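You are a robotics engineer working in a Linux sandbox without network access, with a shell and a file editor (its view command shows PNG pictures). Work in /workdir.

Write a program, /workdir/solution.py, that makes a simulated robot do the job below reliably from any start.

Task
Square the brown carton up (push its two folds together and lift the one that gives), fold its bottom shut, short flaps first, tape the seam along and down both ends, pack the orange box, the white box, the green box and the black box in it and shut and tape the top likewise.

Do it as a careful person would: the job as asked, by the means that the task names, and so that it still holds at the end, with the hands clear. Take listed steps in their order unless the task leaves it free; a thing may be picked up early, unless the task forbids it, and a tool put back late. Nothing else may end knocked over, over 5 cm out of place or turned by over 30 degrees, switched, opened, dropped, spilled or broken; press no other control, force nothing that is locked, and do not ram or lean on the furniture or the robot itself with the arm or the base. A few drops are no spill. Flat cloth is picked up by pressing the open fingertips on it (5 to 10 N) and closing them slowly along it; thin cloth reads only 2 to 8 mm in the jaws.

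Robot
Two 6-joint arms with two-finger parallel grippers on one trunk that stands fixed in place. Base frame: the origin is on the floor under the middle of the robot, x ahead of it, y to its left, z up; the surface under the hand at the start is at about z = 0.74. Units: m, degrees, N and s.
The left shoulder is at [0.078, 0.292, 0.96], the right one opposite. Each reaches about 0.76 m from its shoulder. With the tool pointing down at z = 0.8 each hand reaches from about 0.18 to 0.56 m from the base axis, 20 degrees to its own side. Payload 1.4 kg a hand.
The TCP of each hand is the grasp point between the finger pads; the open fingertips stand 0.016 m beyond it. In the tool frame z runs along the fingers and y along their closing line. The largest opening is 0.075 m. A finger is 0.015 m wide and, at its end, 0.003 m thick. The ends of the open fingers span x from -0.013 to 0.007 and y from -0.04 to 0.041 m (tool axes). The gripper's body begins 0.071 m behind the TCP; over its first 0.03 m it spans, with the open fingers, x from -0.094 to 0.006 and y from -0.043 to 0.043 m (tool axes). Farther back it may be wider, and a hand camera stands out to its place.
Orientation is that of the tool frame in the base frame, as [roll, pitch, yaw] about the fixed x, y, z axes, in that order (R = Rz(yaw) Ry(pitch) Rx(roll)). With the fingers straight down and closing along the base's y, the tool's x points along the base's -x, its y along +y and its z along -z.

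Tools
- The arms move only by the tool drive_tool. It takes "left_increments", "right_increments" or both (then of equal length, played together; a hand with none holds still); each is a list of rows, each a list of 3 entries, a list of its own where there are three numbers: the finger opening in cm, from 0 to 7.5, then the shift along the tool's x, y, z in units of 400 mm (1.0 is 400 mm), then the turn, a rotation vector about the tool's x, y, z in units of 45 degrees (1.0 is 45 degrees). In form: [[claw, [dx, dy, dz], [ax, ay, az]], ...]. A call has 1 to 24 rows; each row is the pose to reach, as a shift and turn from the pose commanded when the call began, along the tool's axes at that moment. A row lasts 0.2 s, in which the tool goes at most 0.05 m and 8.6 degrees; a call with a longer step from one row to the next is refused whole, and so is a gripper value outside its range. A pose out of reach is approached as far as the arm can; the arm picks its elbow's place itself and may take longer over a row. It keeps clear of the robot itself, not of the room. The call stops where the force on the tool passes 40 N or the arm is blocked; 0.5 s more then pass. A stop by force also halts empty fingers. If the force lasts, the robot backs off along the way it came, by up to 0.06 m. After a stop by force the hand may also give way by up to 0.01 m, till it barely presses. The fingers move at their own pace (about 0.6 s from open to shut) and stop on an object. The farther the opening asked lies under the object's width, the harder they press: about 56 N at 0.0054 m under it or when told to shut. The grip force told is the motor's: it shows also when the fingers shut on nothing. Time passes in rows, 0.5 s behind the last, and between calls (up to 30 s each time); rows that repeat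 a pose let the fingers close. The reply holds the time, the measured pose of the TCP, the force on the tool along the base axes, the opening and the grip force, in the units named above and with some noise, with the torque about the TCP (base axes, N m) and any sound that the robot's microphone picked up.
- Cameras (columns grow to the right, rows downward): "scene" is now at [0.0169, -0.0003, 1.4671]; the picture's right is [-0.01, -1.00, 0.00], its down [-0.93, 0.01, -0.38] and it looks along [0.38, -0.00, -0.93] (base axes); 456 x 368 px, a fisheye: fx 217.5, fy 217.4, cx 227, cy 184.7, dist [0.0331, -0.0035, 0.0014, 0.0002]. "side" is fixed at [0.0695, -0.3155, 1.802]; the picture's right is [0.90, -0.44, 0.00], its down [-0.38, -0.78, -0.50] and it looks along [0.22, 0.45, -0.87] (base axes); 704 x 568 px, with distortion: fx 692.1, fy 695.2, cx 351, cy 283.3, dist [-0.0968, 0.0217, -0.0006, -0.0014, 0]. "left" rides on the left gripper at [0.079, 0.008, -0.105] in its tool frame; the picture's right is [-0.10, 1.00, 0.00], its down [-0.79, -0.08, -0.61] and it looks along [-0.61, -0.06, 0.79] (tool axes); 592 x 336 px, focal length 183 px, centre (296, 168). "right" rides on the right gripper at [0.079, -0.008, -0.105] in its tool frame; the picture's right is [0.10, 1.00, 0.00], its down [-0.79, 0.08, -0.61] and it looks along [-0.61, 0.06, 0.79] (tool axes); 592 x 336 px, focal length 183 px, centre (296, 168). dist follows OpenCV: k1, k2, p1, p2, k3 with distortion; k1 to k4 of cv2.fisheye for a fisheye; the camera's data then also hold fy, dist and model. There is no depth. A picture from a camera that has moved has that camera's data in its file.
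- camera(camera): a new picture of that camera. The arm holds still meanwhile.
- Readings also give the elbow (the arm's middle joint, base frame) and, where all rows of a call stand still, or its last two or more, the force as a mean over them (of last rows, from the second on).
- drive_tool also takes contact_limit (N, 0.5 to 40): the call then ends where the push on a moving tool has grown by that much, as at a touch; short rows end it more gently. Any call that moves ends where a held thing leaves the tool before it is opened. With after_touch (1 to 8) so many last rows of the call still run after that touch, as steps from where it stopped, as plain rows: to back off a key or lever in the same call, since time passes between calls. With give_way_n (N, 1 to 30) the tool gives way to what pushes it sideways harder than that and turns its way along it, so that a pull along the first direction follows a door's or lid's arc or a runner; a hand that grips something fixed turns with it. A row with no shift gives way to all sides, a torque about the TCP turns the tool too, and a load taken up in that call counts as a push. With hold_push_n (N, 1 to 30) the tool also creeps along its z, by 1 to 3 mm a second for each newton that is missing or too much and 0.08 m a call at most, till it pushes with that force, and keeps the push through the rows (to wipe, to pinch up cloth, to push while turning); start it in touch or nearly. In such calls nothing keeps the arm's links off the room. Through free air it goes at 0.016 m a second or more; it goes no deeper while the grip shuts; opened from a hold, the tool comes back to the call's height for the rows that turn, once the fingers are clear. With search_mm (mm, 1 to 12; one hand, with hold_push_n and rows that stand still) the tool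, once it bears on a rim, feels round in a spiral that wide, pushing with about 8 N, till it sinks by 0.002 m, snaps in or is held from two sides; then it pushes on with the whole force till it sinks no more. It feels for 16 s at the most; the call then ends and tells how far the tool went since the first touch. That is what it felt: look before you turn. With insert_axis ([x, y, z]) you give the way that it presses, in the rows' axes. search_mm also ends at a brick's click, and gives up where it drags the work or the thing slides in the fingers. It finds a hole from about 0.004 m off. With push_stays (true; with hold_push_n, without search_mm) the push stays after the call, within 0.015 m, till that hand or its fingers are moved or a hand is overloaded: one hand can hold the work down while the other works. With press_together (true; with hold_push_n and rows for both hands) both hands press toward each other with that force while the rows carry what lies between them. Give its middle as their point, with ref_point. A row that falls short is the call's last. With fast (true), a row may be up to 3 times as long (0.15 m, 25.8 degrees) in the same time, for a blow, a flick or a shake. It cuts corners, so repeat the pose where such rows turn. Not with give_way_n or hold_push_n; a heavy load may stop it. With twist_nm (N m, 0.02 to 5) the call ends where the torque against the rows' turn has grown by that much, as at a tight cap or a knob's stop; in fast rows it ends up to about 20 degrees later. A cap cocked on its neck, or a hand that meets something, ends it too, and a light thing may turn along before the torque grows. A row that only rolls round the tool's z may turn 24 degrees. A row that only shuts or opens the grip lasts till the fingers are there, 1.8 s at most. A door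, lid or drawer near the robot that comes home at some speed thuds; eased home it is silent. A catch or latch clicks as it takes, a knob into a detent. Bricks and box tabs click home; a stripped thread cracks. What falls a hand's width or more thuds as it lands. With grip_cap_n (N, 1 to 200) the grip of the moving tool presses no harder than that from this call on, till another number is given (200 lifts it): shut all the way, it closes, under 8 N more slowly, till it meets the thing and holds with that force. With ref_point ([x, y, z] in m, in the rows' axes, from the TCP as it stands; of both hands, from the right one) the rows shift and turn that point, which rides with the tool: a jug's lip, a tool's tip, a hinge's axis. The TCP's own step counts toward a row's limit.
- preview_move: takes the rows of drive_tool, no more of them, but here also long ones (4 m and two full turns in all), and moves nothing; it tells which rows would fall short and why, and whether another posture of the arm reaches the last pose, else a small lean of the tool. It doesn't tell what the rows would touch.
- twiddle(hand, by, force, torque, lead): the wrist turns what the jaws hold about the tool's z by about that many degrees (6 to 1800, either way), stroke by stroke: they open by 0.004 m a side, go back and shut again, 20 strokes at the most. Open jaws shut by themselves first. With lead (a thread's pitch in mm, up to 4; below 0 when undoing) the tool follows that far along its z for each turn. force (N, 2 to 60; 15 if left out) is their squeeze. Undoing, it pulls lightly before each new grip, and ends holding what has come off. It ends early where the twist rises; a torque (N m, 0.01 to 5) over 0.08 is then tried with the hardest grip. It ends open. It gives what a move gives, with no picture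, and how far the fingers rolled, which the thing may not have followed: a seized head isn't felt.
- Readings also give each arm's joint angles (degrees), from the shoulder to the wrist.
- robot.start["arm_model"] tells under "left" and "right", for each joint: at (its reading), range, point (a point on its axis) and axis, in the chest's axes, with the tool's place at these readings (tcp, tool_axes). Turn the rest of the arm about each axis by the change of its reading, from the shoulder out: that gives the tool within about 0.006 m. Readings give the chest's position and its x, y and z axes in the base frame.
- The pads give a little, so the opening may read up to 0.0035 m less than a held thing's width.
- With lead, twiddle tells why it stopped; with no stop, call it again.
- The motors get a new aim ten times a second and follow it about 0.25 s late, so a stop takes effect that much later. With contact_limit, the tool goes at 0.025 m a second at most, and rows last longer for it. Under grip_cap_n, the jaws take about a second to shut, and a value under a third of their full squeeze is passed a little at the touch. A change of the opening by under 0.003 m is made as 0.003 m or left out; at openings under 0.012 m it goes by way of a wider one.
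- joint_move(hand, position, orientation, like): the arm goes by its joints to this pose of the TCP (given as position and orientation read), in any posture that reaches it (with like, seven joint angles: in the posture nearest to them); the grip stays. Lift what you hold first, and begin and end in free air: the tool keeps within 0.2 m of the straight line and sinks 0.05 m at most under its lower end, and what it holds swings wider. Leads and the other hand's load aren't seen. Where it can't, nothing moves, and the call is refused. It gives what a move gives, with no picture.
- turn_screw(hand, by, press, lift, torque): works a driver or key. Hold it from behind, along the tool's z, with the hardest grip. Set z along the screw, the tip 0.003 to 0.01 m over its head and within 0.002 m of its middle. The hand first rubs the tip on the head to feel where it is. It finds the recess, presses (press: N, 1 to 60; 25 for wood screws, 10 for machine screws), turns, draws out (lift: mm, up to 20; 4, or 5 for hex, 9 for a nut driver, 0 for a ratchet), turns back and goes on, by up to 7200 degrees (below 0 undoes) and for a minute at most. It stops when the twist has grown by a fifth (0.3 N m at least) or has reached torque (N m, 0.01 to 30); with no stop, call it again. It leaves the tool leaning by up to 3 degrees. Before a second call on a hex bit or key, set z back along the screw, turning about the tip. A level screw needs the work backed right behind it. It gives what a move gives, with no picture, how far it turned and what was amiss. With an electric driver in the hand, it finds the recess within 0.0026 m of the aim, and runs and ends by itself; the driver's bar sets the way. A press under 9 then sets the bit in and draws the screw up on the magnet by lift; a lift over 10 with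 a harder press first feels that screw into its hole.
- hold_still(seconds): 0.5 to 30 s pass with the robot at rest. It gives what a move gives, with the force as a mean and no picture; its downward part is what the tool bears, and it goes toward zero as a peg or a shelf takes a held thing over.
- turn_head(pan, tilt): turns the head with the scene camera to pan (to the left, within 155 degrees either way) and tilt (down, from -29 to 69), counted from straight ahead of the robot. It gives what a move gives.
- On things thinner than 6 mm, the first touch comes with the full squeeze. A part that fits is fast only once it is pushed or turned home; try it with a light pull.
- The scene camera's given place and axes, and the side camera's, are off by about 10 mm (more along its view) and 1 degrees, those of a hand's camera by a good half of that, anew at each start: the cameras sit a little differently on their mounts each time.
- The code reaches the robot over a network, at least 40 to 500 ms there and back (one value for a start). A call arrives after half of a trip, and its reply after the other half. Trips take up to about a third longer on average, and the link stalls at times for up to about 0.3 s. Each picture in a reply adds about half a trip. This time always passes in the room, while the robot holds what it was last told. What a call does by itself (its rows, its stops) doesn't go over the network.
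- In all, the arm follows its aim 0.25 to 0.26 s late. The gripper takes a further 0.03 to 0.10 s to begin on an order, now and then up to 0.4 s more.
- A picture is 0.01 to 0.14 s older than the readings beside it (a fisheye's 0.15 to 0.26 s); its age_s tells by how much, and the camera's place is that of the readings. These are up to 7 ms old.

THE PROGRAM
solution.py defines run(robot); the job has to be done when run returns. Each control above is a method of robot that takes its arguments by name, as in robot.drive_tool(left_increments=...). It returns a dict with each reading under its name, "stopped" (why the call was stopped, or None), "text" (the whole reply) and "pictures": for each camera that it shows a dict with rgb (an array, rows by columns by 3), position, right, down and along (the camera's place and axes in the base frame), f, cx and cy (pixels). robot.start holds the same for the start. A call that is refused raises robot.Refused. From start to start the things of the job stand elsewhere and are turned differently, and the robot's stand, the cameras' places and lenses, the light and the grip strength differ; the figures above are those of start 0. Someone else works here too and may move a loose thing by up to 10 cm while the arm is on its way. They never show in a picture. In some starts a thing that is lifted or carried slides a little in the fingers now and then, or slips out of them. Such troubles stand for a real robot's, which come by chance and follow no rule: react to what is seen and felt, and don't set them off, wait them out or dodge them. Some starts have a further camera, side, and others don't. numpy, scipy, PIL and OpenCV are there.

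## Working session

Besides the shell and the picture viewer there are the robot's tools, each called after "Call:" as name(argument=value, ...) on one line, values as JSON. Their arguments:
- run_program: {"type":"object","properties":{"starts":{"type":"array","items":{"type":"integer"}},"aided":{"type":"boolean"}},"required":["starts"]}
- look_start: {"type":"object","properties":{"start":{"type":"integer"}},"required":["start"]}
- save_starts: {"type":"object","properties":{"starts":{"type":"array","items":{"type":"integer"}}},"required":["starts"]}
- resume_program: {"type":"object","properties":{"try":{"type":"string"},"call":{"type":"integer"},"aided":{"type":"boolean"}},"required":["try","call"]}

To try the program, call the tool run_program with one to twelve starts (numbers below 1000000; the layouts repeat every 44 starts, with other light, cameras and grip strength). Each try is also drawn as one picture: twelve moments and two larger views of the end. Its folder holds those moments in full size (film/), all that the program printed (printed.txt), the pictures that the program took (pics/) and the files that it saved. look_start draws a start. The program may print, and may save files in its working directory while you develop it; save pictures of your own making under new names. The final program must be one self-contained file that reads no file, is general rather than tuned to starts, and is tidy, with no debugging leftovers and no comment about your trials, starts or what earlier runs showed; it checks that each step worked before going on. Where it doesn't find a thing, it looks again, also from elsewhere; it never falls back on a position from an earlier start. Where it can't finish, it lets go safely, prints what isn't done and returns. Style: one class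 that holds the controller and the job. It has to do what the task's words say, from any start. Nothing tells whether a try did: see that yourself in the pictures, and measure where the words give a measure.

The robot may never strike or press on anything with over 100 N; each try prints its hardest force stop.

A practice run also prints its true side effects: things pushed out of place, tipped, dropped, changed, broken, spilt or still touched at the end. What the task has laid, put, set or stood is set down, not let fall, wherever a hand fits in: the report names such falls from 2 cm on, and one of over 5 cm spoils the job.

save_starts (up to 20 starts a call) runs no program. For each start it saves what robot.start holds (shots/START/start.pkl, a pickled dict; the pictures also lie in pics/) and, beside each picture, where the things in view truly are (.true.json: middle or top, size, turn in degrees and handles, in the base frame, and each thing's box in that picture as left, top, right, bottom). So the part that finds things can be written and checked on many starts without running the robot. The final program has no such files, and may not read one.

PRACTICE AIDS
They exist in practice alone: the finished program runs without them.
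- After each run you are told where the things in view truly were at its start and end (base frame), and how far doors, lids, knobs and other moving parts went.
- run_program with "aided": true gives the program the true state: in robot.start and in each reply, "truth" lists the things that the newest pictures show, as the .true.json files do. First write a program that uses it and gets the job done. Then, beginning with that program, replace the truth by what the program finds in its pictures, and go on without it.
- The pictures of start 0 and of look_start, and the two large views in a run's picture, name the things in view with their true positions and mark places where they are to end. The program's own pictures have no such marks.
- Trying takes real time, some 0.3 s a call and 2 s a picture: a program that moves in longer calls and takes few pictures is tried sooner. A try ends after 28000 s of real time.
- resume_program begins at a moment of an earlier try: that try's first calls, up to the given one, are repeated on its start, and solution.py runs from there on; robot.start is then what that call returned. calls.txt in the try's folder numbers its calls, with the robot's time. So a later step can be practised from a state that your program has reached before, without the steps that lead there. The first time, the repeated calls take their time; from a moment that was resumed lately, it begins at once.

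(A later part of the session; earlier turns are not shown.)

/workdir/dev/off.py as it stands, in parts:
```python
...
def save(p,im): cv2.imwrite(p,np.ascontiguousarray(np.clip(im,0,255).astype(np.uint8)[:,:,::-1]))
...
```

Call:
run_program(starts=[2010,2012,2013,2014,2015,2016,2017,2018,2019,2020,2021,2022])

```text
start 2010: the program ran to its end; ended at 1205 s after 708 calls; force stops 0; side effects: none; picture: runs/109_start2010/film.png
truly, at the start (base frame, m): orange box middle [0.619, -0.042, 0.757], turned -55.0 degrees; brown carton inside top [0.354, 0.123, 0.808], turned -90.0 degrees; white box middle [0.403, -0.163, 0.757], turned 158.0 degrees; green box middle [0.549, 0.124, 0.757], turned -111.0 degrees; black box middle [0.666, 0.231, 0.757], turned 104.0 degrees; brown carton back bottom flap middle [0.315, -0.007, 0.75], turned to 0.0 degrees (shut 90.0, open 0.0); brown carton back wall middle [0.394, -0.007, 0.75], turned to 178.0 degrees (shut 90.0, open 0.0); brown carton back top flap middle [0.473, -0.007, 0.75], turned to 0.0 degrees (shut 90.0, open 0.0); brown carton left bottom flap middle [0.319, 0.153, 0.748], turned to 0.0 degrees (shut 90.0, open 0.0); brown carton front bottom flap middle [0.315, 0.123, 0.742], turned to 0.0 degrees (shut 90.0, open 0.0); brown carton left wall middle [0.394, 0.153, 0.748], turned to 2.0 degrees (shut 90.0, open 0.0); brown carton front top flap middle [0.473, 0.123, 0.742], turned to 0.0 degrees (shut 90.0, open 0.0); brown carton left top flap middle [0.469, 0.153, 0.748], turned to 0.0 degrees (shut 90.0, open 0.0); red tape gun middle [0.434, 0.343, 0.769], turned 5.0 degrees; blue case middle [0.6, -0.322, 0.761], turned -90.0 degrees
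truly, at the end (base frame, m): brown carton middle [0.361, 0.018, 0.787], turned 27.0 degrees; orange box middle [0.344, -0.077, 0.764], turned 115.0 degrees; white box middle [0.404, -0.048, 0.762], turned -65.0 degrees; green box middle [0.337, -0.082, 0.798], turned -62.0 degrees; black box middle [0.395, -0.053, 0.796], turned -65.0 degrees; roll hub middle [0.34, 0.505, 0.756], turned -90.0 degrees; clamp disc middle [0.35, 0.645, 0.747], turned -90.0 degrees; white guide roller middle [0.455, 0.485, 0.762], turned -90.0 degrees; guard film roll middle [0.34, 0.785, 0.755], turned -90.0 degrees; red tape gun middle [0.443, 0.348, 0.769], turned 8.0 degrees
truly, parts that move: brown carton back bottom flap turns from 90 (shut) to 0 (open) degrees: 0 at the start, -24.2 to 90.5 on the way, 90 at the end; brown carton back wall turns from 90 (shut) to 0 (open) degrees: 178 at the start, 45 to 178 on the way, 93 at the end; brown carton back top flap turns from 90 (shut) to 0 (open) degrees: 0 at the start, 0 to 90.4 on the way, 90.3 at the end; brown carton left bottom flap turns from 90 (shut) to 0 (open) degrees: 0 at the start, 0 to 167 on the way, 89.7 at the end; brown carton front bottom flap turns from 90 (shut) to 0 (open) degrees: 0 at the start, 0 to 90.6 on the way, 90 at the end; brown carton left wall turns from 90 (shut) to 0 (open) degrees: 2 at the start, 2 to 135 on the way, 87 at the end; brown carton front top flap turns from 90 (shut) to 0 (open) degrees: 0 at the start, 0 to 90.8 on the way, 90.2 at the end; brown carton left top flap turns from 90 (shut) to 0 (open) degrees: 0 at the start, 0 to 104 on the way, 89.9 at the end
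The carton is packed, and shut and taped at both ends.

start 2012: the program ran to its end; ended at 346 s after 228 calls; force stops 1, the hardest at 52 N; side effects: none; picture: runs/109_start2012/film.png
truly, at the start (base frame, m): orange box middle [0.384, -0.066, 0.757], turned -131.0 degrees; brown carton inside top [0.257, 0.165, 0.808], turned -113.0 degrees; white box middle [0.491, -0.007, 0.757], turned -65.0 degrees; green box middle [0.5, 0.1, 0.757], turned 18.0 degrees; black box middle [0.536, 0.192, 0.757], turned -26.0 degrees; brown carton left wall middle [0.305, 0.178, 0.748], turned to 2.0 degrees (shut 90.0, open 0.0); brown carton left bottom flap middle [0.235, 0.207, 0.748], turned to 0.0 degrees (shut 90.0, open 0.0); brown carton left top flap middle [0.374, 0.149, 0.748], turned to 0.0 degrees (shut 90.0, open 0.0); brown carton front bottom flap middle [0.22, 0.18, 0.742], turned to 0.0 degrees (shut 90.0, open 0.0); red tape gun middle [0.372, 0.375, 0.769], turned 5.0 degrees; brown carton front top flap middle [0.366, 0.12, 0.742], turned to 0.0 degrees (shut 90.0, open 0.0); blue case middle [0.5, -0.272, 0.761], turned -90.0 degrees; brown carton back wall middle [0.243, 0.03, 0.75], turned to 178.0 degrees (shut 90.0, open 0.0); brown carton back bottom flap middle [0.171, 0.06, 0.75], turned to 0.0 degrees (shut 90.0, open 0.0); brown carton back top flap middle [0.316, 0.0, 0.75], turned to 0.0 degrees (shut 90.0, open 0.0); brown carton right wall middle [0.232, 0.002, 0.744], turned to 2.0 degrees (shut 90.0, open 0.0)
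truly, at the end (base frame, m): orange box middle [0.322, -0.305, 0.757], turned 180.0 degrees; brown carton inside top [0.257, 0.165, 0.808], turned -113.0 degrees; white box middle [0.491, -0.007, 0.757], turned -65.0 degrees; green box middle [0.306, -0.391, 0.757], turned -3.0 degrees; black box middle [0.536, 0.192, 0.757], turned -26.0 degrees; roll hub middle [0.24, 0.555, 0.756], turned -90.0 degrees; white guide roller middle [0.355, 0.535, 0.762], turned -90.0 degrees; clamp disc middle [0.25, 0.695, 0.747], turned -90.0 degrees; black guide roller middle [0.42, 0.535, 0.762], turned -90.0 degrees; red tape gun middle [0.372, 0.375, 0.769], turned 5.0 degrees; guard film roll middle [0.24, 0.835, 0.755], turned -90.0 degrees; brown carton left bottom flap middle [0.235, 0.207, 0.748], turned to 0.0 degrees (shut 90.0, open 0.0); red end cap middle [0.49, 0.535, 0.747], turned 90.0 degrees; brown carton front bottom flap middle [0.22, 0.18, 0.742], turned to 0.0 degrees (shut 90.0, open 0.0)
truly, parts that move: brown carton left wall turns from 90 (shut) to 0 (open) degrees: 2 at the start, 2 to 2 on the way, 2 at the end; brown carton left bottom flap turns from 90 (shut) to 0 (open) degrees: 0 at the start, 0 to 0 on the way, 0 at the end; brown carton left top flap turns from 90 (shut) to 0 (open) degrees: 0 at the start, 0 to 0 on the way, 0 at the end; brown carton front bottom flap turns from 90 (shut) to 0 (open) degrees: 0 at the start, 0 to 0 on the way, 0 at the end; brown carton front top flap turns from 90 (shut) to 0 (open) degrees: 0 at the start, 0 to 0 on the way, 0 at the end; brown carton back wall turns from 90 (shut) to 0 (open) degrees: 178 at the start, 178 to 178 on the way, 178 at the end; brown carton back bottom flap turns from 90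 (shut) to 0 (open) degrees: 0 at the start, 0 to 0 on the way, 0 at the end; brown carton back top flap turns from 90 (shut) to 0 (open) degrees: 0 at the start, 0 to 0 on the way, 0 at the end
Stopped, as the green box was not found. Not done: clearing the boxes off the mat, squaring the carton up, standing it on end, folding the bottom shut, taping the bottom, turning the carton over, packing the orange box, packing the white box, packing the green box, packing the black box, folding the top shut, taping the top, putting the tape gun back.

start 2013: the program ran to its end; ended at 727 s after 395 calls; force stops 6, the hardest at 46 N; side effects: none; picture: runs/109_start2013/film.png
truly, at the start (base frame, m): orange box middle [0.592, -0.124, 0.757], turned -39.0 degrees; brown carton inside top [0.315, 0.135, 0.808], turned -90.0 degrees; white box middle [0.575, 0.003, 0.757], turned -29.0 degrees; green box middle [0.591, 0.084, 0.757], turned 175.0 degrees; black box middle [0.564, 0.167, 0.757], turned 131.0 degrees; brown carton back wall middle [0.355, 0.005, 0.75], turned to 178.0 degrees (shut 90.0, open 0.0); brown carton back bottom flap middle [0.276, 0.005, 0.75], turned to 0.0 degrees (shut 90.0, open 0.0); brown carton back top flap middle [0.434, 0.005, 0.75], turned to 0.0 degrees (shut 90.0, open 0.0); brown carton left bottom flap middle [0.28, 0.165, 0.748], turned to 0.0 degrees (shut 90.0, open 0.0); brown carton left wall middle [0.355, 0.165, 0.748], turned to 2.0 degrees (shut 90.0, open 0.0); brown carton front bottom flap middle [0.276, 0.135, 0.742], turned to 0.0 degrees (shut 90.0, open 0.0); brown carton left top flap middle [0.43, 0.165, 0.748], turned to 0.0 degrees (shut 90.0, open 0.0); brown carton front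 top flap middle [0.434, 0.135, 0.742], turned to 0.0 degrees (shut 90.0, open 0.0); red tape gun middle [0.409, 0.329, 0.769], turned 10.0 degrees; blue case middle [0.55, -0.322, 0.761], turned -90.0 degrees; white guide roller middle [0.405, 0.485, 0.762], turned -90.0 degrees
truly, at the end (base frame, m): orange box middle [0.371, -0.303, 0.757], turned -4.0 degrees; brown carton inside top [0.318, -0.05, 0.808], turned -94.0 degrees; white box middle [0.376, -0.542, 0.757], turned 0.0 degrees; green box middle [0.376, -0.385, 0.757], turned -180.0 degrees; black box middle [0.379, -0.463, 0.757], turned 180.0 degrees; roll hub middle [0.29, 0.505, 0.756], turned -90.0 degrees; clamp disc middle [0.3, 0.645, 0.747], turned -90.0 degrees; white guide roller middle [0.405, 0.485, 0.762], turned -90.0 degrees; black guide roller middle [0.47, 0.485, 0.762], turned -90.0 degrees; red tape gun middle [0.409, 0.329, 0.769], turned 10.0 degrees; guard film roll middle [0.29, 0.785, 0.755], turned -90.0 degrees; brown carton back bottom flap middle [0.27, -0.177, 0.75], turned to 0.0 degrees (shut 90.0, open 0.0)
truly, parts that move: brown carton back wall turns from 90 (shut) to 0 (open) degrees: 178 at the start, 178 to 178 on the way, 178 at the end; brown carton back bottom flap turns from 90 (shut) to 0 (open) degrees: 0 at the start, 0 to 0 on the way, 0 at the end; brown carton back top flap turns from 90 (shut) to 0 (open) degrees: 0 at the start, 0 to 0.1 on the way, 0.1 at the end; brown carton left bottom flap turns from 90 (shut) to 0 (open) degrees: 0 at the start, 0 to 0 on the way, 0 at the end; brown carton left wall turns from 90 (shut) to 0 (open) degrees: 2 at the start, 2 to 2 on the way, 2 at the end; brown carton front bottom flap turns from 90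 (shut) to 0 (open) degrees: 0 at the start, 0 to 0.1 on the way, 0.1 at the end; brown carton left top flap turns from 90 (shut) to 0 (open) degrees: 0 at the start, 0 to 0 on the way, 0 at the end; brown carton front top flap turns from 90 (shut) to 0 (open) degrees: 0 at the start, 0 to 0.1 on the way, 0 at the end
Stopped, as stopped in row 2 (right hand): the force on the tool passed its limit at 42 N (the readings are from after the stop); the commanded pose is now the measured one. Not done: squaring the carton up, standing it on end, folding the bottom shut, taping the bottom, turning the carton over, packing the orange box, packing the white box, packing the green box, packing the black box, folding the top shut, taping the top, putting the tape gun back.

start 2014: the program ran to its end; ended at 1313 s after 706 calls; force stops 0; side effects: none; picture: runs/109_start2014/film.png
truly, at the start (base frame, m): orange box middle [0.609, 0.04, 0.757], turned 90.0 degrees; brown carton inside top [0.411, 0.161, 0.808], turned -88.0 degrees; white box middle [0.688, -0.002, 0.757], turned -67.0 degrees; green box middle [0.637, 0.183, 0.757], turned -108.0 degrees; black box middle [0.641, 0.307, 0.757], turned -159.0 degrees; brown carton left bottom flap middle [0.375, 0.19, 0.748], turned to 0.0 degrees (shut 90.0, open 0.0); brown carton front bottom flap middle [0.372, 0.16, 0.742], turned to 0.0 degrees (shut 90.0, open 0.0); brown carton left wall middle [0.45, 0.192, 0.748], turned to 2.0 degrees (shut 90.0, open 0.0); brown carton left top flap middle [0.525, 0.194, 0.748], turned to 0.0 degrees (shut 90.0, open 0.0); red tape gun middle [0.509, 0.435, 0.769], turned 3.0 degrees; brown carton front top flap middle [0.53, 0.164, 0.742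], turned to 0.0 degrees (shut 90.0, open 0.0); brown carton back bottom flap middle [0.376, 0.03, 0.75], turned to 0.0 degrees (shut 90.0, open 0.0); brown carton back wall middle [0.455, 0.032, 0.75], turned to 178.0 degrees (shut 90.0, open 0.0); brown carton right bottom flap middle [0.38, 0.0, 0.744], turned to -0.0 degrees (shut 90.0, open 0.0); roll hub middle [0.39, 0.605, 0.756], turned -90.0 degrees; white guide roller middle [0.505, 0.585, 0.762], turned -90.0 degrees
truly, at the end (base frame, m): brown carton middle [0.353, 0.025, 0.787], turned 24.0 degrees; orange box middle [0.331, -0.072, 0.764], turned -64.0 degrees; brown carton inside top [0.38, -0.036, 0.748], turned 24.0 degrees; white box middle [0.391, -0.042, 0.762], turned 114.0 degrees; green box middle [0.323, -0.074, 0.798], turned 116.0 degrees; black box middle [0.383, -0.046, 0.796], turned -65.0 degrees; roll hub middle [0.39, 0.605, 0.756], turned -90.0 degrees; clamp disc middle [0.4, 0.745, 0.747], turned -90.0 degrees; white guide roller middle [0.505, 0.585, 0.762], turned -90.0 degrees; red tape gun middle [0.516, 0.439, 0.769], turned 6.0 degrees
truly, parts that move: brown carton left bottom flap turns from 90 (shut) to 0 (open) degrees: 0 at the start, 0 to 167.2 on the way, 89.6 at the end; brown carton front bottom flap turns from 90 (shut) to 0 (open) degrees: 0 at the start, 0 to 90.6 on the way, 90 at the end; brown carton left wall turns from 90 (shut) to 0 (open) degrees: 2 at the start, 2 to 135 on the way, 87.6 at the end; brown carton left top flap turns from 90 (shut) to 0 (open) degrees: 0 at the start, 0 to 104.3 on the way, 89.9 at the end; brown carton front top flap turns from 90 (shut) to 0 (open) degrees: 0 at the start, -0.2 to 90.9 on the way, 90.2 at the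 end; brown carton back bottom flap turns from 90 (shut) to 0 (open) degrees: 0 at the start, -23.3 to 90.6 on the way, 90 at the end; brown carton back wall turns from 90 (shut) to 0 (open) degrees: 178 at the start, 45 to 178 on the way, 92.4 at the end; brown carton right bottom flap turns from 90 (shut) to 0 (open) degrees: -0 at the start, -0 to 164.9 on the way, 89.7 at the end
The carton is packed, and shut and taped at both ends.

start 2015: the program ran to its end; ended at 1235 s after 698 calls; force stops 0; side effects: none; picture: runs/109_start2015/film.png
truly, at the start (base frame, m): orange box middle [0.624, -0.027, 0.757], turned 154.0 degrees; brown carton inside top [0.365, 0.235, 0.808], turned -90.0 degrees; white box middle [0.465, -0.039, 0.757], turned -80.0 degrees; green box middle [0.625, 0.193, 0.757], turned 7.0 degrees; black box middle [0.616, 0.275, 0.757], turned -156.0 degrees; brown carton left bottom flap middle [0.33, 0.265, 0.748], turned to 0.0 degrees (shut 90.0, open 0.0); brown carton front bottom flap middle [0.326, 0.235, 0.742], turned to 0.0 degrees (shut 90.0, open 0.0); brown carton left wall middle [0.405, 0.265, 0.748], turned to 2.0 degrees (shut 90.0, open 0.0); brown carton back bottom flap middle [0.326, 0.105, 0.75], turned to 0.0 degrees (shut 90.0, open 0.0); brown carton left top flap middle [0.48, 0.265, 0.748], turned to 0.0 degrees (shut 90.0, open 0.0); brown carton back wall middle [0.405, 0.105, 0.75], turned to 178.0 degrees (shut 90.0, open 0.0); brown carton right bottom flap middle [0.33, 0.075, 0.744], turned to -0.0 degrees (shut 90.0, open 0.0); brown carton front top flap middle [0.484, 0.235, 0.742], turned to 0.0 degrees (shut 90.0, open 0.0); brown carton right wall middle [0.405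, 0.075, 0.744], turned to 2.0 degrees (shut 90.0, open 0.0); red tape gun middle [0.459, 0.429, 0.769], turned 10.0 degrees; brown carton back top flap middle [0.484, 0.105, 0.75], turned to 0.0 degrees (shut 90.0, open 0.0)
truly, at the end (base frame, m): brown carton middle [0.357, 0.02, 0.787], turned 19.0 degrees; orange box middle [0.322, -0.076, 0.764], turned -72.0 degrees; brown carton inside top [0.379, -0.043, 0.748], turned 19.0 degrees; white box middle [0.389, -0.048, 0.762], turned 109.0 degrees; green box middle [0.322, -0.081, 0.798], turned 111.0 degrees; black box middle [0.381, -0.054, 0.796], turned -71.0 degrees; roll hub middle [0.34, 0.605, 0.756], turned -90.0 degrees; white guide roller middle [0.455, 0.585, 0.762], turned -90.0 degrees; clamp disc middle [0.35, 0.745, 0.747], turned -90.0 degrees; red tape gun middle [0.456, 0.43, 0.769], turned 11.0 degrees; black guide roller middle [0.52, 0.585, 0.762], turned -90.0 degrees
truly, parts that move: brown carton left bottom flap turns from 90 (shut) to 0 (open) degrees: 0 at the start, 0 to 166.3 on the way, 89.6 at the end; brown carton front bottom flap turns from 90 (shut) to 0 (open) degrees: 0 at the start, -0.8 to 90.6 on the way, 90 at the end; brown carton left wall turns from 90 (shut) to 0 (open) degrees: 2 at the start, 2 to 135 on the way, 87.5 at the end; brown carton back bottom flap turns from 90 (shut) to 0 (open) degrees: 0 at the start, -30 to 90.6 on the way, 90 at the end; brown carton left top flap turns from 90 (shut) to 0 (open) degrees: 0 at the start, 0 to 104.3 on the way, 89.8 at the end; brown carton back wall turns from 90 (shut) to 0 (open) degrees: 178 at the start, 45 to 178 on the way, 92.5 at the end; brown carton right bottom flap turns from 90 (shut) to 0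 (open) degrees: -0 at the start, -0 to 164.6 on the way, 89.7 at the end; brown carton front top flap turns from 90 (shut) to 0 (open) degrees: 0 at the start, 0 to 90.9 on the way, 90.1 at the end
The carton is packed, and shut and taped at both ends.

start 2016: the program ran to its end; ended at 1453 s after 677 calls; force stops 0; side effects: none; picture: runs/109_start2016/film.png
truly, at the start (base frame, m): orange box middle [0.621, -0.037, 0.757], turned -94.0 degrees; brown carton inside top [0.324, 0.193, 0.808], turned -108.0 degrees; white box middle [0.533, -0.032, 0.757], turned -35.0 degrees; green box middle [0.562, 0.179, 0.757], turned 145.0 degrees; black box middle [0.597, 0.286, 0.757], turned -150.0 degrees; brown carton left bottom flap middle [0.3, 0.233, 0.748], turned to 0.0 degrees (shut 90.0, open 0.0); brown carton left wall middle [0.371, 0.209, 0.748], turned to 2.0 degrees (shut 90.0, open 0.0); brown carton front bottom flap middle [0.286, 0.206, 0.742], turned to 0.0 degrees (shut 90.0, open 0.0); brown carton left top flap middle [0.442, 0.186, 0.748], turned to 0.0 degrees (shut 90.0, open 0.0); brown carton front top flap middle [0.436, 0.156, 0.742], turned to 0.0 degrees (shut 90.0, open 0.0); red tape gun middle [0.497, 0.44, 0.769], turned 0.0 degrees; brown carton back bottom flap middle [0.245, 0.082, 0.75], turned to 0.0 degrees (shut 90.0, open 0.0); blue case middle [0.55, -0.222, 0.761], turned -90.0 degrees; brown carton back wall middle [0.32, 0.058, 0.75], turned to 178.0 degrees (shut 90.0, open 0.0); brown carton back top flap middle [0.395, 0.033, 0.75], turned to 0.0 degrees (shut 90.0, open 0.0); brown carton right wall middle [0.311, 0.029, 0.744], turned to 2.0 degrees (shut 90.0, open 0.0)
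truly, at the end (base frame, m): brown carton middle [0.352, 0.027, 0.787], turned 25.0 degrees; orange box middle [0.33, -0.071, 0.764], turned -63.0 degrees; brown carton inside top [0.38, -0.034, 0.748], turned 25.0 degrees; white box middle [0.392, -0.045, 0.76], turned 113.0 degrees; green box middle [0.321, -0.072, 0.798], turned -64.0 degrees; black box middle [0.381, -0.045, 0.794], turned -66.0 degrees; roll hub middle [0.29, 0.605, 0.756], turned -90.0 degrees; white guide roller middle [0.405, 0.585, 0.762], turned -90.0 degrees; clamp disc middle [0.3, 0.745, 0.747], turned -90.0 degrees; black guide roller middle [0.47, 0.585, 0.762], turned -90.0 degrees; red tape gun middle [0.493, 0.442, 0.769], turned 1.0 degrees
truly, parts that move: brown carton left bottom flap turns from 90 (shut) to 0 (open) degrees: 0 at the start, 0 to 167 on the way, 89.6 at the end; brown carton left wall turns from 90 (shut) to 0 (open) degrees: 2 at the start, 2 to 135 on the way, 88.7 at the end; brown carton front bottom flap turns from 90 (shut) to 0 (open) degrees: 0 at the start, 0 to 90.8 on the way, 90 at the end; brown carton left top flap turns from 90 (shut) to 0 (open) degrees: 0 at the start, 0 to 104.5 on the way, 89.8 at the end; brown carton front top flap turns from 90 (shut) to 0 (open) degrees: 0 at the start, 0 to 91.2 on the way, 90.2 at the end; brown carton back bottom flap turns from 90 (shut) to 0 (open) degrees: 0 at the start, -19.3 to 90.7 on the way, 90 at the end; brown carton back wall turns from 90 (shut) to 0 (open) degrees: 178 at the start, 45 to 178 on the way, 91.3 at the end; brown carton back top flap turns from 90 (shut) to 0 (open) degrees: 0 at the start, -0.3 to 90.4 on the way, 89.8 at the end
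The carton is packed, and shut and taped at both ends.

start 2017: the program ran to its end; ended at 1188 s after 670 calls; force stops 0; side effects: none; picture: runs/109_start2017/film.png
truly, at the start (base frame, m): brown carton middle [0.385, -0.056, 0.742], turned -92.0 degrees; orange box middle [0.578, -0.168, 0.757], turned 67.0 degrees; brown carton inside top [0.345, -0.055, 0.808], turned -92.0 degrees; white box middle [0.7, -0.255, 0.757], turned 118.0 degrees; green box middle [0.665, 0.08, 0.757], turned -89.0 degrees; black box middle [0.588, -0.019, 0.757], turned -104.0 degrees; brown carton back wall middle [0.381, -0.186, 0.75], turned to 178.0 degrees (shut 90.0, open 0.0); brown carton back bottom flap middle [0.303, -0.184, 0.75], turned to 0.0 degrees (shut 90.0, open 0.0); brown carton back top flap middle [0.46, -0.188, 0.75], turned to 0.0 degrees (shut 90.0, open 0.0); roll hub middle [0.34, 0.405, 0.756], turned -90.0 degrees; clamp disc middle [0.35, 0.545, 0.747], turned -90.0 degrees; white guide roller middle [0.455, 0.385, 0.762], turned -90.0 degrees; brown carton front bottom flap middle [0.306, -0.054, 0.742], turned to 0.0 degrees (shut 90.0, open 0.0); brown carton front top flap middle [0.464, -0.058, 0.742], turned to 0.0 degrees (shut 90.0, open 0.0); brown carton left wall middle [0.386, -0.026, 0.748], turned to 2.0 degrees (shut 90.0, open 0.0); black guide roller middle [0.52, 0.385, 0.762], turned -90.0 degrees
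truly, at the end (base frame, m): brown carton middle [0.358, -0.039, 0.787], turned 20.0 degrees; orange box middle [0.326, -0.133, 0.764], turned 108.0 degrees; brown carton inside top [0.381, -0.102, 0.748], turned 20.0 degrees; white box middle [0.393, -0.11, 0.76], turned -70.0 degrees; green box middle [0.324, -0.14, 0.798], turned 113.0 degrees; black box middle [0.382, -0.113, 0.794], turned -70.0 degrees; clamp disc middle [0.35, 0.545, 0.747], turned -90.0 degrees; roll hub middle [0.34, 0.405, 0.756], turned -90.0 degrees; guard film roll middle [0.34, 0.685, 0.755], turned -90.0 degrees; white guide roller middle [0.455, 0.385, 0.762], turned -90.0 degrees; brake washer middle [0.455, 0.705, 0.744], turned -90.0 degrees
truly, parts that move: brown carton back wall turns from 90 (shut) to 0 (open) degrees: 178 at the start, 45 to 178 on the way, 93 at the end; brown carton back bottom flap turns from 90 (shut) to 0 (open) degrees: 0 at the start, -19.1 to 90.5 on the way, 90 at the end; brown carton back top flap turns from 90 (shut) to 0 (open) degrees: 0 at the start, 0 to 90.4 on the way, 88.9 at the end; brown carton front bottom flap turns from 90 (shut) to 0 (open) degrees: 0 at the start, -1.5 to 90.6 on the way, 90 at the end; brown carton front top flap turns from 90 (shut) to 0 (open) degrees: 0 at the start, 0 to 90.8 on the way, 90.1 at the end; brown carton left wall turns from 90 (shut) to 0 (open) degrees: 2 at the start, 2 to 135.1 on the way, 87 at the end; brown carton left top flap turns from 90 (shut) to 0 (open) degrees: 0 at the start, 0 to 104.5 on the way, 89.8 at the end; brown carton left bottom flap turns from 90 (shut) to 0 (open) degrees: 0 at the start, 0 to 168.3 on the way, 89.7 at the end
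The carton is packed, and shut and taped at both ends.

start 2018: the program ran to its end; ended at 1437 s after 708 calls; force stops 0; side effects: none; picture: runs/109_start2018/film.png
truly, at the start (base frame, m): orange box middle [0.663, -0.08, 0.757], turned -124.0 degrees; brown carton inside top [0.365, 0.185, 0.808], turned -90.0 degrees; white box middle [0.609, 0.047, 0.757], turned 90.0 degrees; green box middle [0.655, 0.171, 0.757], turned 92.0 degrees; black box middle [0.571, 0.149, 0.757], turned 172.0 degrees; brown carton left bottom flap middle [0.33, 0.215, 0.748], turned to 0.0 degrees (shut 90.0, open 0.0); brown carton back bottom flap middle [0.326, 0.055, 0.75], turned to 0.0 degrees (shut 90.0, open 0.0); brown carton front bottom flap middle [0.326, 0.185, 0.742], turned to 0.0 degrees (shut 90.0, open 0.0); brown carton left wall middle [0.405, 0.215, 0.748], turned to 2.0 degrees (shut 90.0, open 0.0); brown carton back wall middle [0.405, 0.055, 0.75], turned to 178.0 degrees (shut 90.0, open 0.0); brown carton left top flap middle [0.48, 0.215, 0.748], turned to 0.0 degrees (shut 90.0, open 0.0); red tape gun middle [0.459, 0.379, 0.769], turned 10.0 degrees; brown carton front top flap middle [0.484, 0.185, 0.742], turned to 0.0 degrees (shut 90.0, open 0.0); brown carton back top flap middle [0.484, 0.055, 0.75], turned to 0.0 degrees (shut 90.0, open 0.0); roll hub middle [0.34, 0.555, 0.756], turned -90.0 degrees; white guide roller middle [0.455, 0.535, 0.762], turned -90.0 degrees
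truly, at the end (base frame, m): brown carton middle [0.356, 0.015, 0.787], turned 24.0 degrees; orange box middle [0.335, -0.08, 0.764], turned -65.0 degrees; white box middle [0.395, -0.05, 0.762], turned -66.0 degrees; green box middle [0.326, -0.084, 0.798], turned -66.0 degrees; black box middle [0.385, -0.055, 0.795], turned -66.0 degrees; roll hub middle [0.34, 0.555, 0.756], turned -90.0 degrees; clamp disc middle [0.35, 0.695, 0.747], turned -90.0 degrees; white guide roller middle [0.455, 0.535, 0.762], turned -90.0 degrees; red tape gun middle [0.46, 0.384, 0.769], turned 11.0 degrees; black guide roller middle [0.52, 0.535, 0.762], turned -90.0 degrees; guard film roll middle [0.34, 0.835, 0.755], turned -90.0 degrees
truly, parts that move: brown carton left bottom flap turns from 90 (shut) to 0 (open) degrees: 0 at the start, 0 to 166.6 on the way, 89.7 at the end; brown carton back bottom flap turns from 90 (shut) to 0 (open) degrees: 0 at the start, -22 to 90.7 on the way, 90 at the end; brown carton front bottom flap turns from 90 (shut) to 0 (open) degrees: 0 at the start, 0 to 90.8 on the way, 90 at the end; brown carton left wall turns from 90 (shut) to 0 (open) degrees: 2 at the start, 2 to 135 on the way, 88.3 at the end; brown carton back wall turns from 90 (shut) to 0 (open) degrees: 178 at the start, 45 to 178 on the way, 91.7 at the end; brown carton left top flap turns from 90 (shut) to 0 (open) degrees: 0 at the start, 0 to 103.9 on the way, 89.7 at the end; brown carton front top flap turns from 90 (shut) to 0 (open) degrees: 0 at the start, 0 to 91 on the way, 90.1 at the end; brown carton back top flap turns from 90 (shut) to 0 (open) degrees: 0 at the start, 0 to 89.9 on the way, 88.7 at the end
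The carton is packed, and shut and taped at both ends.

start 2019: the program ran to its end; ended at 1245 s after 671 calls; force stops 0; side effects: none; picture: runs/109_start2019/film.png
truly, at the start (base frame, m): orange box middle [0.644, -0.157, 0.757], turned -177.0 degrees; brown carton inside top [0.4, 0.141, 0.808], turned -100.0 degrees; white box middle [0.669, 0.004, 0.757], turned 67.0 degrees; green box middle [0.461, -0.171, 0.757], turned 178.0 degrees; black box middle [0.666, 0.158, 0.757], turned -82.0 degrees; brown carton left bottom flap middle [0.371, 0.177, 0.748], turned to 0.0 degrees (shut 90.0, open 0.0); brown carton front bottom flap middle [0.362, 0.148, 0.742], turned to 0.0 degrees (shut 90.0, open 0.0); brown carton left wall middle [0.444, 0.164, 0.748], turned to 2.0 degrees (shut 90.0, open 0.0); brown carton back bottom flap middle [0.34, 0.02, 0.75], turned to 0.0 degrees (shut 90.0, open 0.0); red tape gun middle [0.455, 0.323, 0.769], turned 2.0 degrees; brown carton left top flap middle [0.518, 0.152, 0.748], turned to 0.0 degrees (shut 90.0, open 0.0); brown carton front top flap middle [0.517, 0.121, 0.742], turned to 0.0 degrees (shut 90.0, open 0.0); brown carton back wall middle [0.418, 0.007, 0.75], turned to 178.0 degrees (shut 90.0, open 0.0); brown carton right bottom flap middle [0.339, -0.011, 0.744], turned to -0.0 degrees (shut 90.0, open 0.0); brown carton right wall middle [0.413, -0.023, 0.744], turned to 2.0 degrees (shut 90.0, open 0.0); brown carton back top flap middle [0.495, -0.007, 0.75], turned to 0.0 degrees (shut 90.0, open 0.0)
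truly, at the end (base frame, m): brown carton middle [0.356, 0.015, 0.787], turned 25.0 degrees; orange box middle [0.333, -0.078, 0.764], turned -65.0 degrees; brown carton inside top [0.384, -0.046, 0.748], turned 25.0 degrees; white box middle [0.395, -0.048, 0.76], turned 115.0 degrees; green box middle [0.326, -0.079, 0.798], turned -63.0 degrees; black box middle [0.385, -0.055, 0.794], turned 115.0 degrees; roll hub middle [0.34, 0.505, 0.756], turned -90.0 degrees; clamp disc middle [0.35, 0.645, 0.747], turned -90.0 degrees; white guide roller middle [0.455, 0.485, 0.762], turned -90.0 degrees; guard film roll middle [0.34, 0.785, 0.755], turned -90.0 degrees; black guide roller middle [0.52, 0.485, 0.762], turned -90.0 degrees; red tape gun middle [0.457, 0.326, 0.769], turned 4.0 degrees
truly, parts that move: brown carton left bottom flap turns from 90 (shut) to 0 (open) degrees: 0 at the start, 0 to 165.7 on the way, 89.7 at the end; brown carton front bottom flap turns from 90 (shut) to 0 (open) degrees: 0 at the start, 0 to 90.6 on the way, 90 at the end; brown carton left wall turns from 90 (shut) to 0 (open) degrees: 2 at the start, 2 to 135 on the way, 87 at the end; brown carton back bottom flap turns from 90 (shut) to 0 (open) degrees: 0 at the start, -22.2 to 90.6 on the way, 90 at the end; brown carton left top flap turns from 90 (shut) to 0 (open) degrees: 0 at the start, 0 to 104.4 on the way, 89.9 at the end; brown carton front top flap turns from 90 (shut) to 0 (open) degrees: 0 at the start, 0 to 90.8 on the way, 90.2 at the end; brown carton back wall turns from 90 (shut) to 0 (open) degrees: 178 at the start, 45 to 178 on the way, 93 at the end; brown carton right bottom flap turns from 90 (shut) to 0 (open) degrees: -0 at the start, -0 to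 164.8 on the way, 93.7 at the end
The carton is packed, and shut and taped at both ends.

start 2020: the program ran to its end; ended at 1210 s after 660 calls; force stops 0; side effects: none; picture: runs/109_start2020/film.png
truly, at the start (base frame, m): orange box middle [0.503, -0.095, 0.757], turned -58.0 degrees; brown carton inside top [0.291, 0.161, 0.808], turned -93.0 degrees; white box middle [0.553, 0.043, 0.757], turned -156.0 degrees; green box middle [0.656, -0.037, 0.757], turned 102.0 degrees; black box middle [0.524, 0.204, 0.757], turned 73.0 degrees; brown carton left wall middle [0.332, 0.19, 0.748], turned to 2.0 degrees (shut 90.0, open 0.0); brown carton left bottom flap middle [0.257, 0.193, 0.748], turned to 0.0 degrees (shut 90.0, open 0.0); brown carton front bottom flap middle [0.251, 0.163, 0.742], turned to 0.0 degrees (shut 90.0, open 0.0); brown carton left top flap middle [0.406, 0.186, 0.748], turned to 0.0 degrees (shut 90.0, open 0.0); brown carton front top flap middle [0.409, 0.156, 0.742], turned to 0.0 degrees (shut 90.0, open 0.0); brown carton back wall middle [0.324, 0.03, 0.75], turned to 178.0 degrees (shut 90.0, open 0.0); brown carton back bottom flap middle [0.245, 0.034, 0.75], turned to 0.0 degrees (shut 90.0, open 0.0); brown carton back top flap middle [0.403, 0.026, 0.75], turned to 0.0 degrees (shut 90.0, open 0.0); brown carton right wall middle [0.322, -0.001, 0.744], turned to 2.0 degrees (shut 90.0, open 0.0); brown carton right bottom flap middle [0.248, 0.003, 0.744], turned to -0.0 degrees (shut 90.0, open 0.0); brown carton right top flap middle [0.397, -0.004, 0.744], turned to -0.0 degrees (shut 90.0, open 0.0)
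truly, at the end (base frame, m): brown carton middle [0.35, 0.016, 0.787], turned 22.0 degrees; orange box middle [0.321, -0.08, 0.764], turned 113.0 degrees; brown carton inside top [0.376, -0.046, 0.748], turned 22.0 degrees; white box middle [0.385, -0.055, 0.76], turned -69.0 degrees; green box middle [0.311, -0.079, 0.798], turned -69.0 degrees; black box middle [0.374, -0.059, 0.794], turned 112.0 degrees; roll hub middle [0.29, 0.555, 0.756], turned -90.0 degrees; white guide roller middle [0.405, 0.535, 0.762], turned -90.0 degrees; clamp disc middle [0.3, 0.695, 0.747], turned -90.0 degrees; red tape gun middle [0.418, 0.398, 0.769], turned 11.0 degrees; black guide roller middle [0.47, 0.535, 0.762], turned -90.0 degrees; guard film roll middle [0.29, 0.835, 0.755], turned -90.0 degrees
truly, parts that move: brown carton left wall turns from 90 (shut) to 0 (open) degrees: 2 at the start, 2 to 135 on the way, 91.2 at the end; brown carton left bottom flap turns from 90 (shut) to 0 (open) degrees: 0 at the start, 0 to 166.7 on the way, 89.7 at the end; brown carton front bottom flap turns from 90 (shut) to 0 (open) degrees: 0 at the start, 0 to 91 on the way, 90 at the end; brown carton left top flap turns from 90 (shut) to 0 (open) degrees: 0 at the start, 0 to 104.8 on the way, 89.9 at the end; brown carton front top flap turns from 90 (shut) to 0 (open) degrees: 0 at the start, -1 to 90.8 on the way, 90.2 at the end; brown carton back wall turns from 90 (shut) to 0 (open) degrees: 178 at the start, 45 to 178 on the way, 88.8 at the end; brown carton back bottom flap turns from 90 (shut) to 0 (open) degrees: 0 at the start, -28.7 to 90.8 on the way, 90 at the end; brown carton back top flap turns from 90 (shut) to 0 (open) degrees: 0 at the start, -0.3 to 90.4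 on the way, 90.3 at the end
The carton is packed, and shut and taped at both ends.

start 2021: the program ran to its end; ended at 1224 s after 722 calls; force stops 0; side effects: none; picture: runs/109_start2021/film.png
truly, at the start (base frame, m): orange box middle [0.483, -0.111, 0.757], turned 46.0 degrees; brown carton inside top [0.365, 0.185, 0.808], turned -90.0 degrees; white box middle [0.656, -0.072, 0.757], turned -108.0 degrees; green box middle [0.631, 0.103, 0.757], turned -175.0 degrees; black box middle [0.59, 0.23, 0.757], turned -93.0 degrees; brown carton left bottom flap middle [0.33, 0.215, 0.748], turned to 0.0 degrees (shut 90.0, open 0.0); brown carton front bottom flap middle [0.326, 0.185, 0.742], turned to 0.0 degrees (shut 90.0, open 0.0); brown carton left wall middle [0.405, 0.215, 0.748], turned to 2.0 degrees (shut 90.0, open 0.0); brown carton left top flap middle [0.48, 0.215, 0.748], turned to 0.0 degrees (shut 90.0, open 0.0); brown carton back bottom flap middle [0.326, 0.055, 0.75], turned to 0.0 degrees (shut 90.0, open 0.0); brown carton front top flap middle [0.484, 0.185, 0.742], turned to 0.0 degrees (shut 90.0, open 0.0); red tape gun middle [0.459, 0.379, 0.769], turned 10.0 degrees; brown carton back wall middle [0.405, 0.055, 0.75], turned to 178.0 degrees (shut 90.0, open 0.0); brown carton right bottom flap middle [0.33, 0.025, 0.744], turned to -0.0 degrees (shut 90.0, open 0.0); brown carton right wall middle [0.405, 0.025, 0.744], turned to 2.0 degrees (shut 90.0, open 0.0); brown carton back top flap middle [0.484, 0.055, 0.75], turned to 0.0 degrees (shut 90.0, open 0.0)
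truly, at the end (base frame, m): brown carton middle [0.354, 0.015, 0.787], turned 25.0 degrees; orange box middle [0.33, -0.082, 0.764], turned 111.0 degrees; brown carton inside top [0.383, -0.046, 0.748], turned 25.0 degrees; white box middle [0.392, -0.053, 0.76], turned -66.0 degrees; green box middle [0.325, -0.094, 0.798], turned -66.0 degrees; black box middle [0.383, -0.058, 0.794], turned -64.0 degrees; roll hub middle [0.34, 0.555, 0.756], turned -90.0 degrees; clamp disc middle [0.35, 0.695, 0.747], turned -90.0 degrees; white guide roller middle [0.455, 0.535, 0.762], turned -90.0 degrees; guard film roll middle [0.34, 0.835, 0.755], turned -90.0 degrees; red tape gun middle [0.465, 0.381, 0.769], turned 11.0 degrees; black guide roller middle [0.52, 0.535, 0.762], turned -90.0 degrees
truly, parts that move: brown carton left bottom flap turns from 90 (shut) to 0 (open) degrees: 0 at the start, 0 to 166.6 on the way, 89.7 at the end; brown carton front bottom flap turns from 90 (shut) to 0 (open) degrees: 0 at the start, -1.5 to 90.7 on the way, 90 at the end; brown carton left wall turns from 90 (shut) to 0 (open) degrees: 2 at the start, 2 to 135 on the way, 91.5 at the end; brown carton left top flap turns from 90 (shut) to 0 (open) degrees: 0 at the start, 0 to 104.4 on the way, 89.9 at the end; brown carton back bottom flap turns from 90 (shut) to 0 (open) degrees: 0 at the start, -29.6 to 90.7 on the way, 90 at the end; brown carton front top flap turns from 90 (shut) to 0 (open) degrees: 0 at the start, 0 to 90.7 on the way, 90.2 at the end; brown carton back wall turns from 90 (shut) to 0 (open) degrees: 178 at the start, 45 to 178 on the way, 88.5 at the end; brown carton right bottom flap turns from 90 (shut) to 0 (open) degrees: -0 at the start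, -0 to 165 on the way, 92.3 at the end
The carton is packed, and shut and taped at both ends.

start 2022: the program ran to its end; ended at 1350 s after 681 calls; force stops 0; side effects: none; picture: runs/109_start2022/film.png
truly, at the start (base frame, m): orange box middle [0.633, -0.107, 0.757], turned -111.0 degrees; brown carton inside top [0.403, 0.169, 0.808], turned -88.0 degrees; white box middle [0.639, 0.025, 0.757], turned -7.0 degrees; green box middle [0.43, -0.119, 0.757], turned 171.0 degrees; black box middle [0.63, 0.233, 0.757], turned -112.0 degrees; brown carton back bottom flap middle [0.368, 0.038, 0.75], turned to 0.0 degrees (shut 90.0, open 0.0); brown carton left bottom flap middle [0.367, 0.199, 0.748], turned to 0.0 degrees (shut 90.0, open 0.0); brown carton front bottom flap middle [0.364, 0.168, 0.742], turned to 0.0 degrees (shut 90.0, open 0.0); brown carton back wall middle [0.446, 0.041, 0.75], turned to 178.0 degrees (shut 90.0, open 0.0); brown carton left wall middle [0.442, 0.201, 0.748], turned to 2.0 degrees (shut 90.0, open 0.0); brown carton back top flap middle [0.525, 0.043, 0.75], turned to 0.0 degrees (shut 90.0, open 0.0); brown carton left top flap middle [0.517, 0.203, 0.748], turned to 0.0 degrees (shut 90.0, open 0.0); brown carton front top flap middle [0.521, 0.173, 0.742], turned to 0.0 degrees (shut 90.0, open 0.0); red tape gun middle [0.463, 0.38, 0.769], turned 3.0 degrees; blue case middle [0.6, -0.272, 0.761], turned -90.0 degrees
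truly, at the end (base frame, m): brown carton middle [0.353, 0.012, 0.787], turned 22.0 degrees; orange box middle [0.32, -0.08, 0.764], turned -68.0 degrees; white box middle [0.388, -0.052, 0.76], turned 112.0 degrees; black box middle [0.377, -0.057, 0.794], turned -68.0 degrees; roll hub middle [0.34, 0.555, 0.756], turned -90.0 degrees; clamp disc middle [0.35, 0.695, 0.747], turned -90.0 degrees; white guide roller middle [0.455, 0.535, 0.762], turned -90.0 degrees; red tape gun middle [0.469, 0.379, 0.769], turned 1.0 degrees; black guide roller middle [0.52, 0.535, 0.762], turned -90.0 degrees; guard film roll middle [0.34, 0.835, 0.755], turned -90.0 degrees
truly, parts that move: brown carton back bottom flap turns from 90 (shut) to 0 (open) degrees: 0 at the start, -27.6 to 90.6 on the way, 90 at the end; brown carton left bottom flap turns from 90 (shut) to 0 (open) degrees: 0 at the start, 0 to 166.7 on the way, 89.7 at the end; brown carton front bottom flap turns from 90 (shut) to 0 (open) degrees: 0 at the start, 0 to 90.6 on the way, 90 at the end; brown carton back wall turns from 90 (shut) to 0 (open) degrees: 178 at the start, 45 to 178 on the way, 92.5 at the end; brown carton left wall turns from 90 (shut) to 0 (open) degrees: 2 at the start, 2 to 135 on the way, 87.5 at the end; brown carton back top flap turns from 90 (shut) to 0 (open) degrees: 0 at the start, 0 to 90.4 on the way, 90.2 at the end; brown carton left top flap turns from 90 (shut) to 0 (open) degrees: 0 at the start, 0 to 103.8 on the way, 89.9 at the end; brown carton front top flap turns from 90 (shut) to 0 (open) degrees: 0 at the start, 0 to 90.8 on the way, 90.2 at the end
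The carton is packed, and shut and taped at both ends.
```

```bash
cd /workdir; for s in 2012 2013; do ls runs/109_start$s/pics | grep png | tr '\n' ' ' | sed 's/.png//g'; echo; done; python3 - <<'E'
from PIL import Image, ImageDraw
import glob
def n(f): return int(f.split('/')[-1].split('_')[0])
fs=[f for f in sorted(glob.glob('runs/109_start2012/pics/*.png'),key=n) if n(f)>46][:16]
W=Image.new('RGB',(4*480,4*300))
for i,f in enumerate(fs):
    im=Image.open(f).convert('RGB')
    im=im.crop((140,90,380,240)).resize((480,300)) if 'scene' in f else im.resize((480,272))
    ImageDraw.Draw(im).text((2,2),f.split('/')[-1],fill=(255,0,0)); W.paste(im,(i%4*480,i//4*300))
W.save('/tmp/a.png')
E
grep -n "def square_up" -B2 -A40 src/d_makeup.py; grep -n "def drag_flat\|def place_flat\|def shift_flat\|def .*flat" src/*.py
```

```text
000_left 000_right 000_scene 000_side 003_scene 005_left 008_left 010_left 013_left 015_left 018_left 020_left 024_right 027_right 029_right 032_right 034_right 037_right 039_right 042_scene 043_scene 044_scene 045_scene 046_scene 047_scene 048_scene 051_right 072_scene 076_right 107_scene 108_scene 110_scene 113_scene 116_left 120_right 138_scene 139_scene 141_scene 144_scene 147_left 151_right 168_scene 169_scene 171_scene 174_scene 177_left 181_right 198_scene 199_scene 201_scene 204_scene 207_left 210_right 227_scene 228_scene 230_scene 233_scene 236_left 239_right 
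000_left 000_right 000_scene 000_side 004_scene 006_left 009_left 012_left 014_left 017_left 019_left 022_left 026_right 029_right 031_right 034_right 036_right 039_right 041_right 044_scene 045_scene 046_scene 047_scene 048_scene 049_scene 050_scene 053_right 075_scene 078_left 100_scene 102_right 124_scene 126_left 148_scene 150_right 172_scene 174_left 197_scene 199_right 216_scene 218_right 237_scene 240_scene 254_scene 257_scene 283_scene 286_scene 312_scene 315_scene 332_scene 335_scene 352_scene 355_scene 372_scene 375_scene 392_scene 395_scene 412_scene 415_scene 
99-        return place - WIDTH / 2 * (1 - np.cos(np.radians(angle))) * rot(Z, place[2]) @ Y, angle
100-
101:    def square_up(self):
102-        """Brings the flat carton to the middle, clear of the gun and the tote, and opens it till it stays a tube."""
103-        for _ in range(5):
104-            flat, angle = self.find_opening() if self.flat is None else (self.find_flat(), 0)
105-            if angle > 72:
106-                return
107-            goal = vec(np.clip(min(flat[0], self.tote[0] - 0.15), 0.35, 0.43), self.gun_place[1] - 0.375, 0)
108-            if angle or np.all(np.abs(flat - goal) < (0.02, 0.025, 8)):
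109-                self.flat = None
110-                self.open_flat(flat, angle)
111-            else:
112-                self.shift_flat(flat, goal)
113-            self.park(*HANDS)
114-        raise Failure('the carton could not be squared up')
115-
116-    def find_tube(self):
117-        """The (x, y, yaw) of the opened carton, which either lies on its side or stands on its flaps."""
118-        return self.seek_carton('opened carton', [functools.partial(lying, fold=90), on_flaps],
119-                                ((*self.spot[:2], 0), 0.14, 36), ((*self.spot[:2], 0), 0.24, 90))
120-
121-    def find_carton(self, stance, *states):
122-        """The (centre, axes) of the carton standing on_flaps or upright, with its upper flaps in one of some states."""
123-        shapes = [functools.partial(stance, upper=flaps) for flaps in states]
124-        yaw = self.seek_carton('standing carton', shapes, (self.spot, 0.14, 36), (self.spot, 0.24, 90))[2]
125-        return frame_of(self.solids, yaw)
126-
127-    def place_carton(self, stance, *states):
128-        """The same, after bringing the carton to its spot if it stands too far off that."""
129-        for _ in range(4):
130-            centre, frame = self.find_carton(stance, *states)
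131-            place = vec(*centre[:2], bearing(frame[:, 0]))
132-            if np.all(np.abs(place - self.spot) < (0.022, 0.022, 6)):
133-                return centre, frame
134-            crosswise = vec(0, 0, 90 * round((place[2] - 8) / 90))
135-            self.slide_carton(place - crosswise, self.spot - crosswise, LENGTH if crosswise.any() else WIDTH,
136-                              centre[2] - TABLE + 0.025)
137-        raise Failure('the carton could not be brought to its spot')
138-
139-    def slide_carton(self, start, goal, width, height):
140-        """Takes the carton by two opposite walls from one (x, y, yaw) toward another, just clear of the mat."""
141-        start, goal = vec(*start, width), vec(*goal[:2], np.clip(goal[2], -45, 61), width)
src/c_calib.py:3:    def find_flat(self):
src/c_calib.py:43:    def fit_errors(self, views, flat):
src/d_makeup.py:3:    def at_fold(self, hand, flat, inset, height, force=(0, 0), lean=25, along=0):
src/d_makeup.py:15:    def flank(self, flat, heights, **style):
src/d_makeup.py:32:    def shift_flat(self, flat, goal):
src/d_makeup.py:48:    def open_flat(self, flat, ajar):
```

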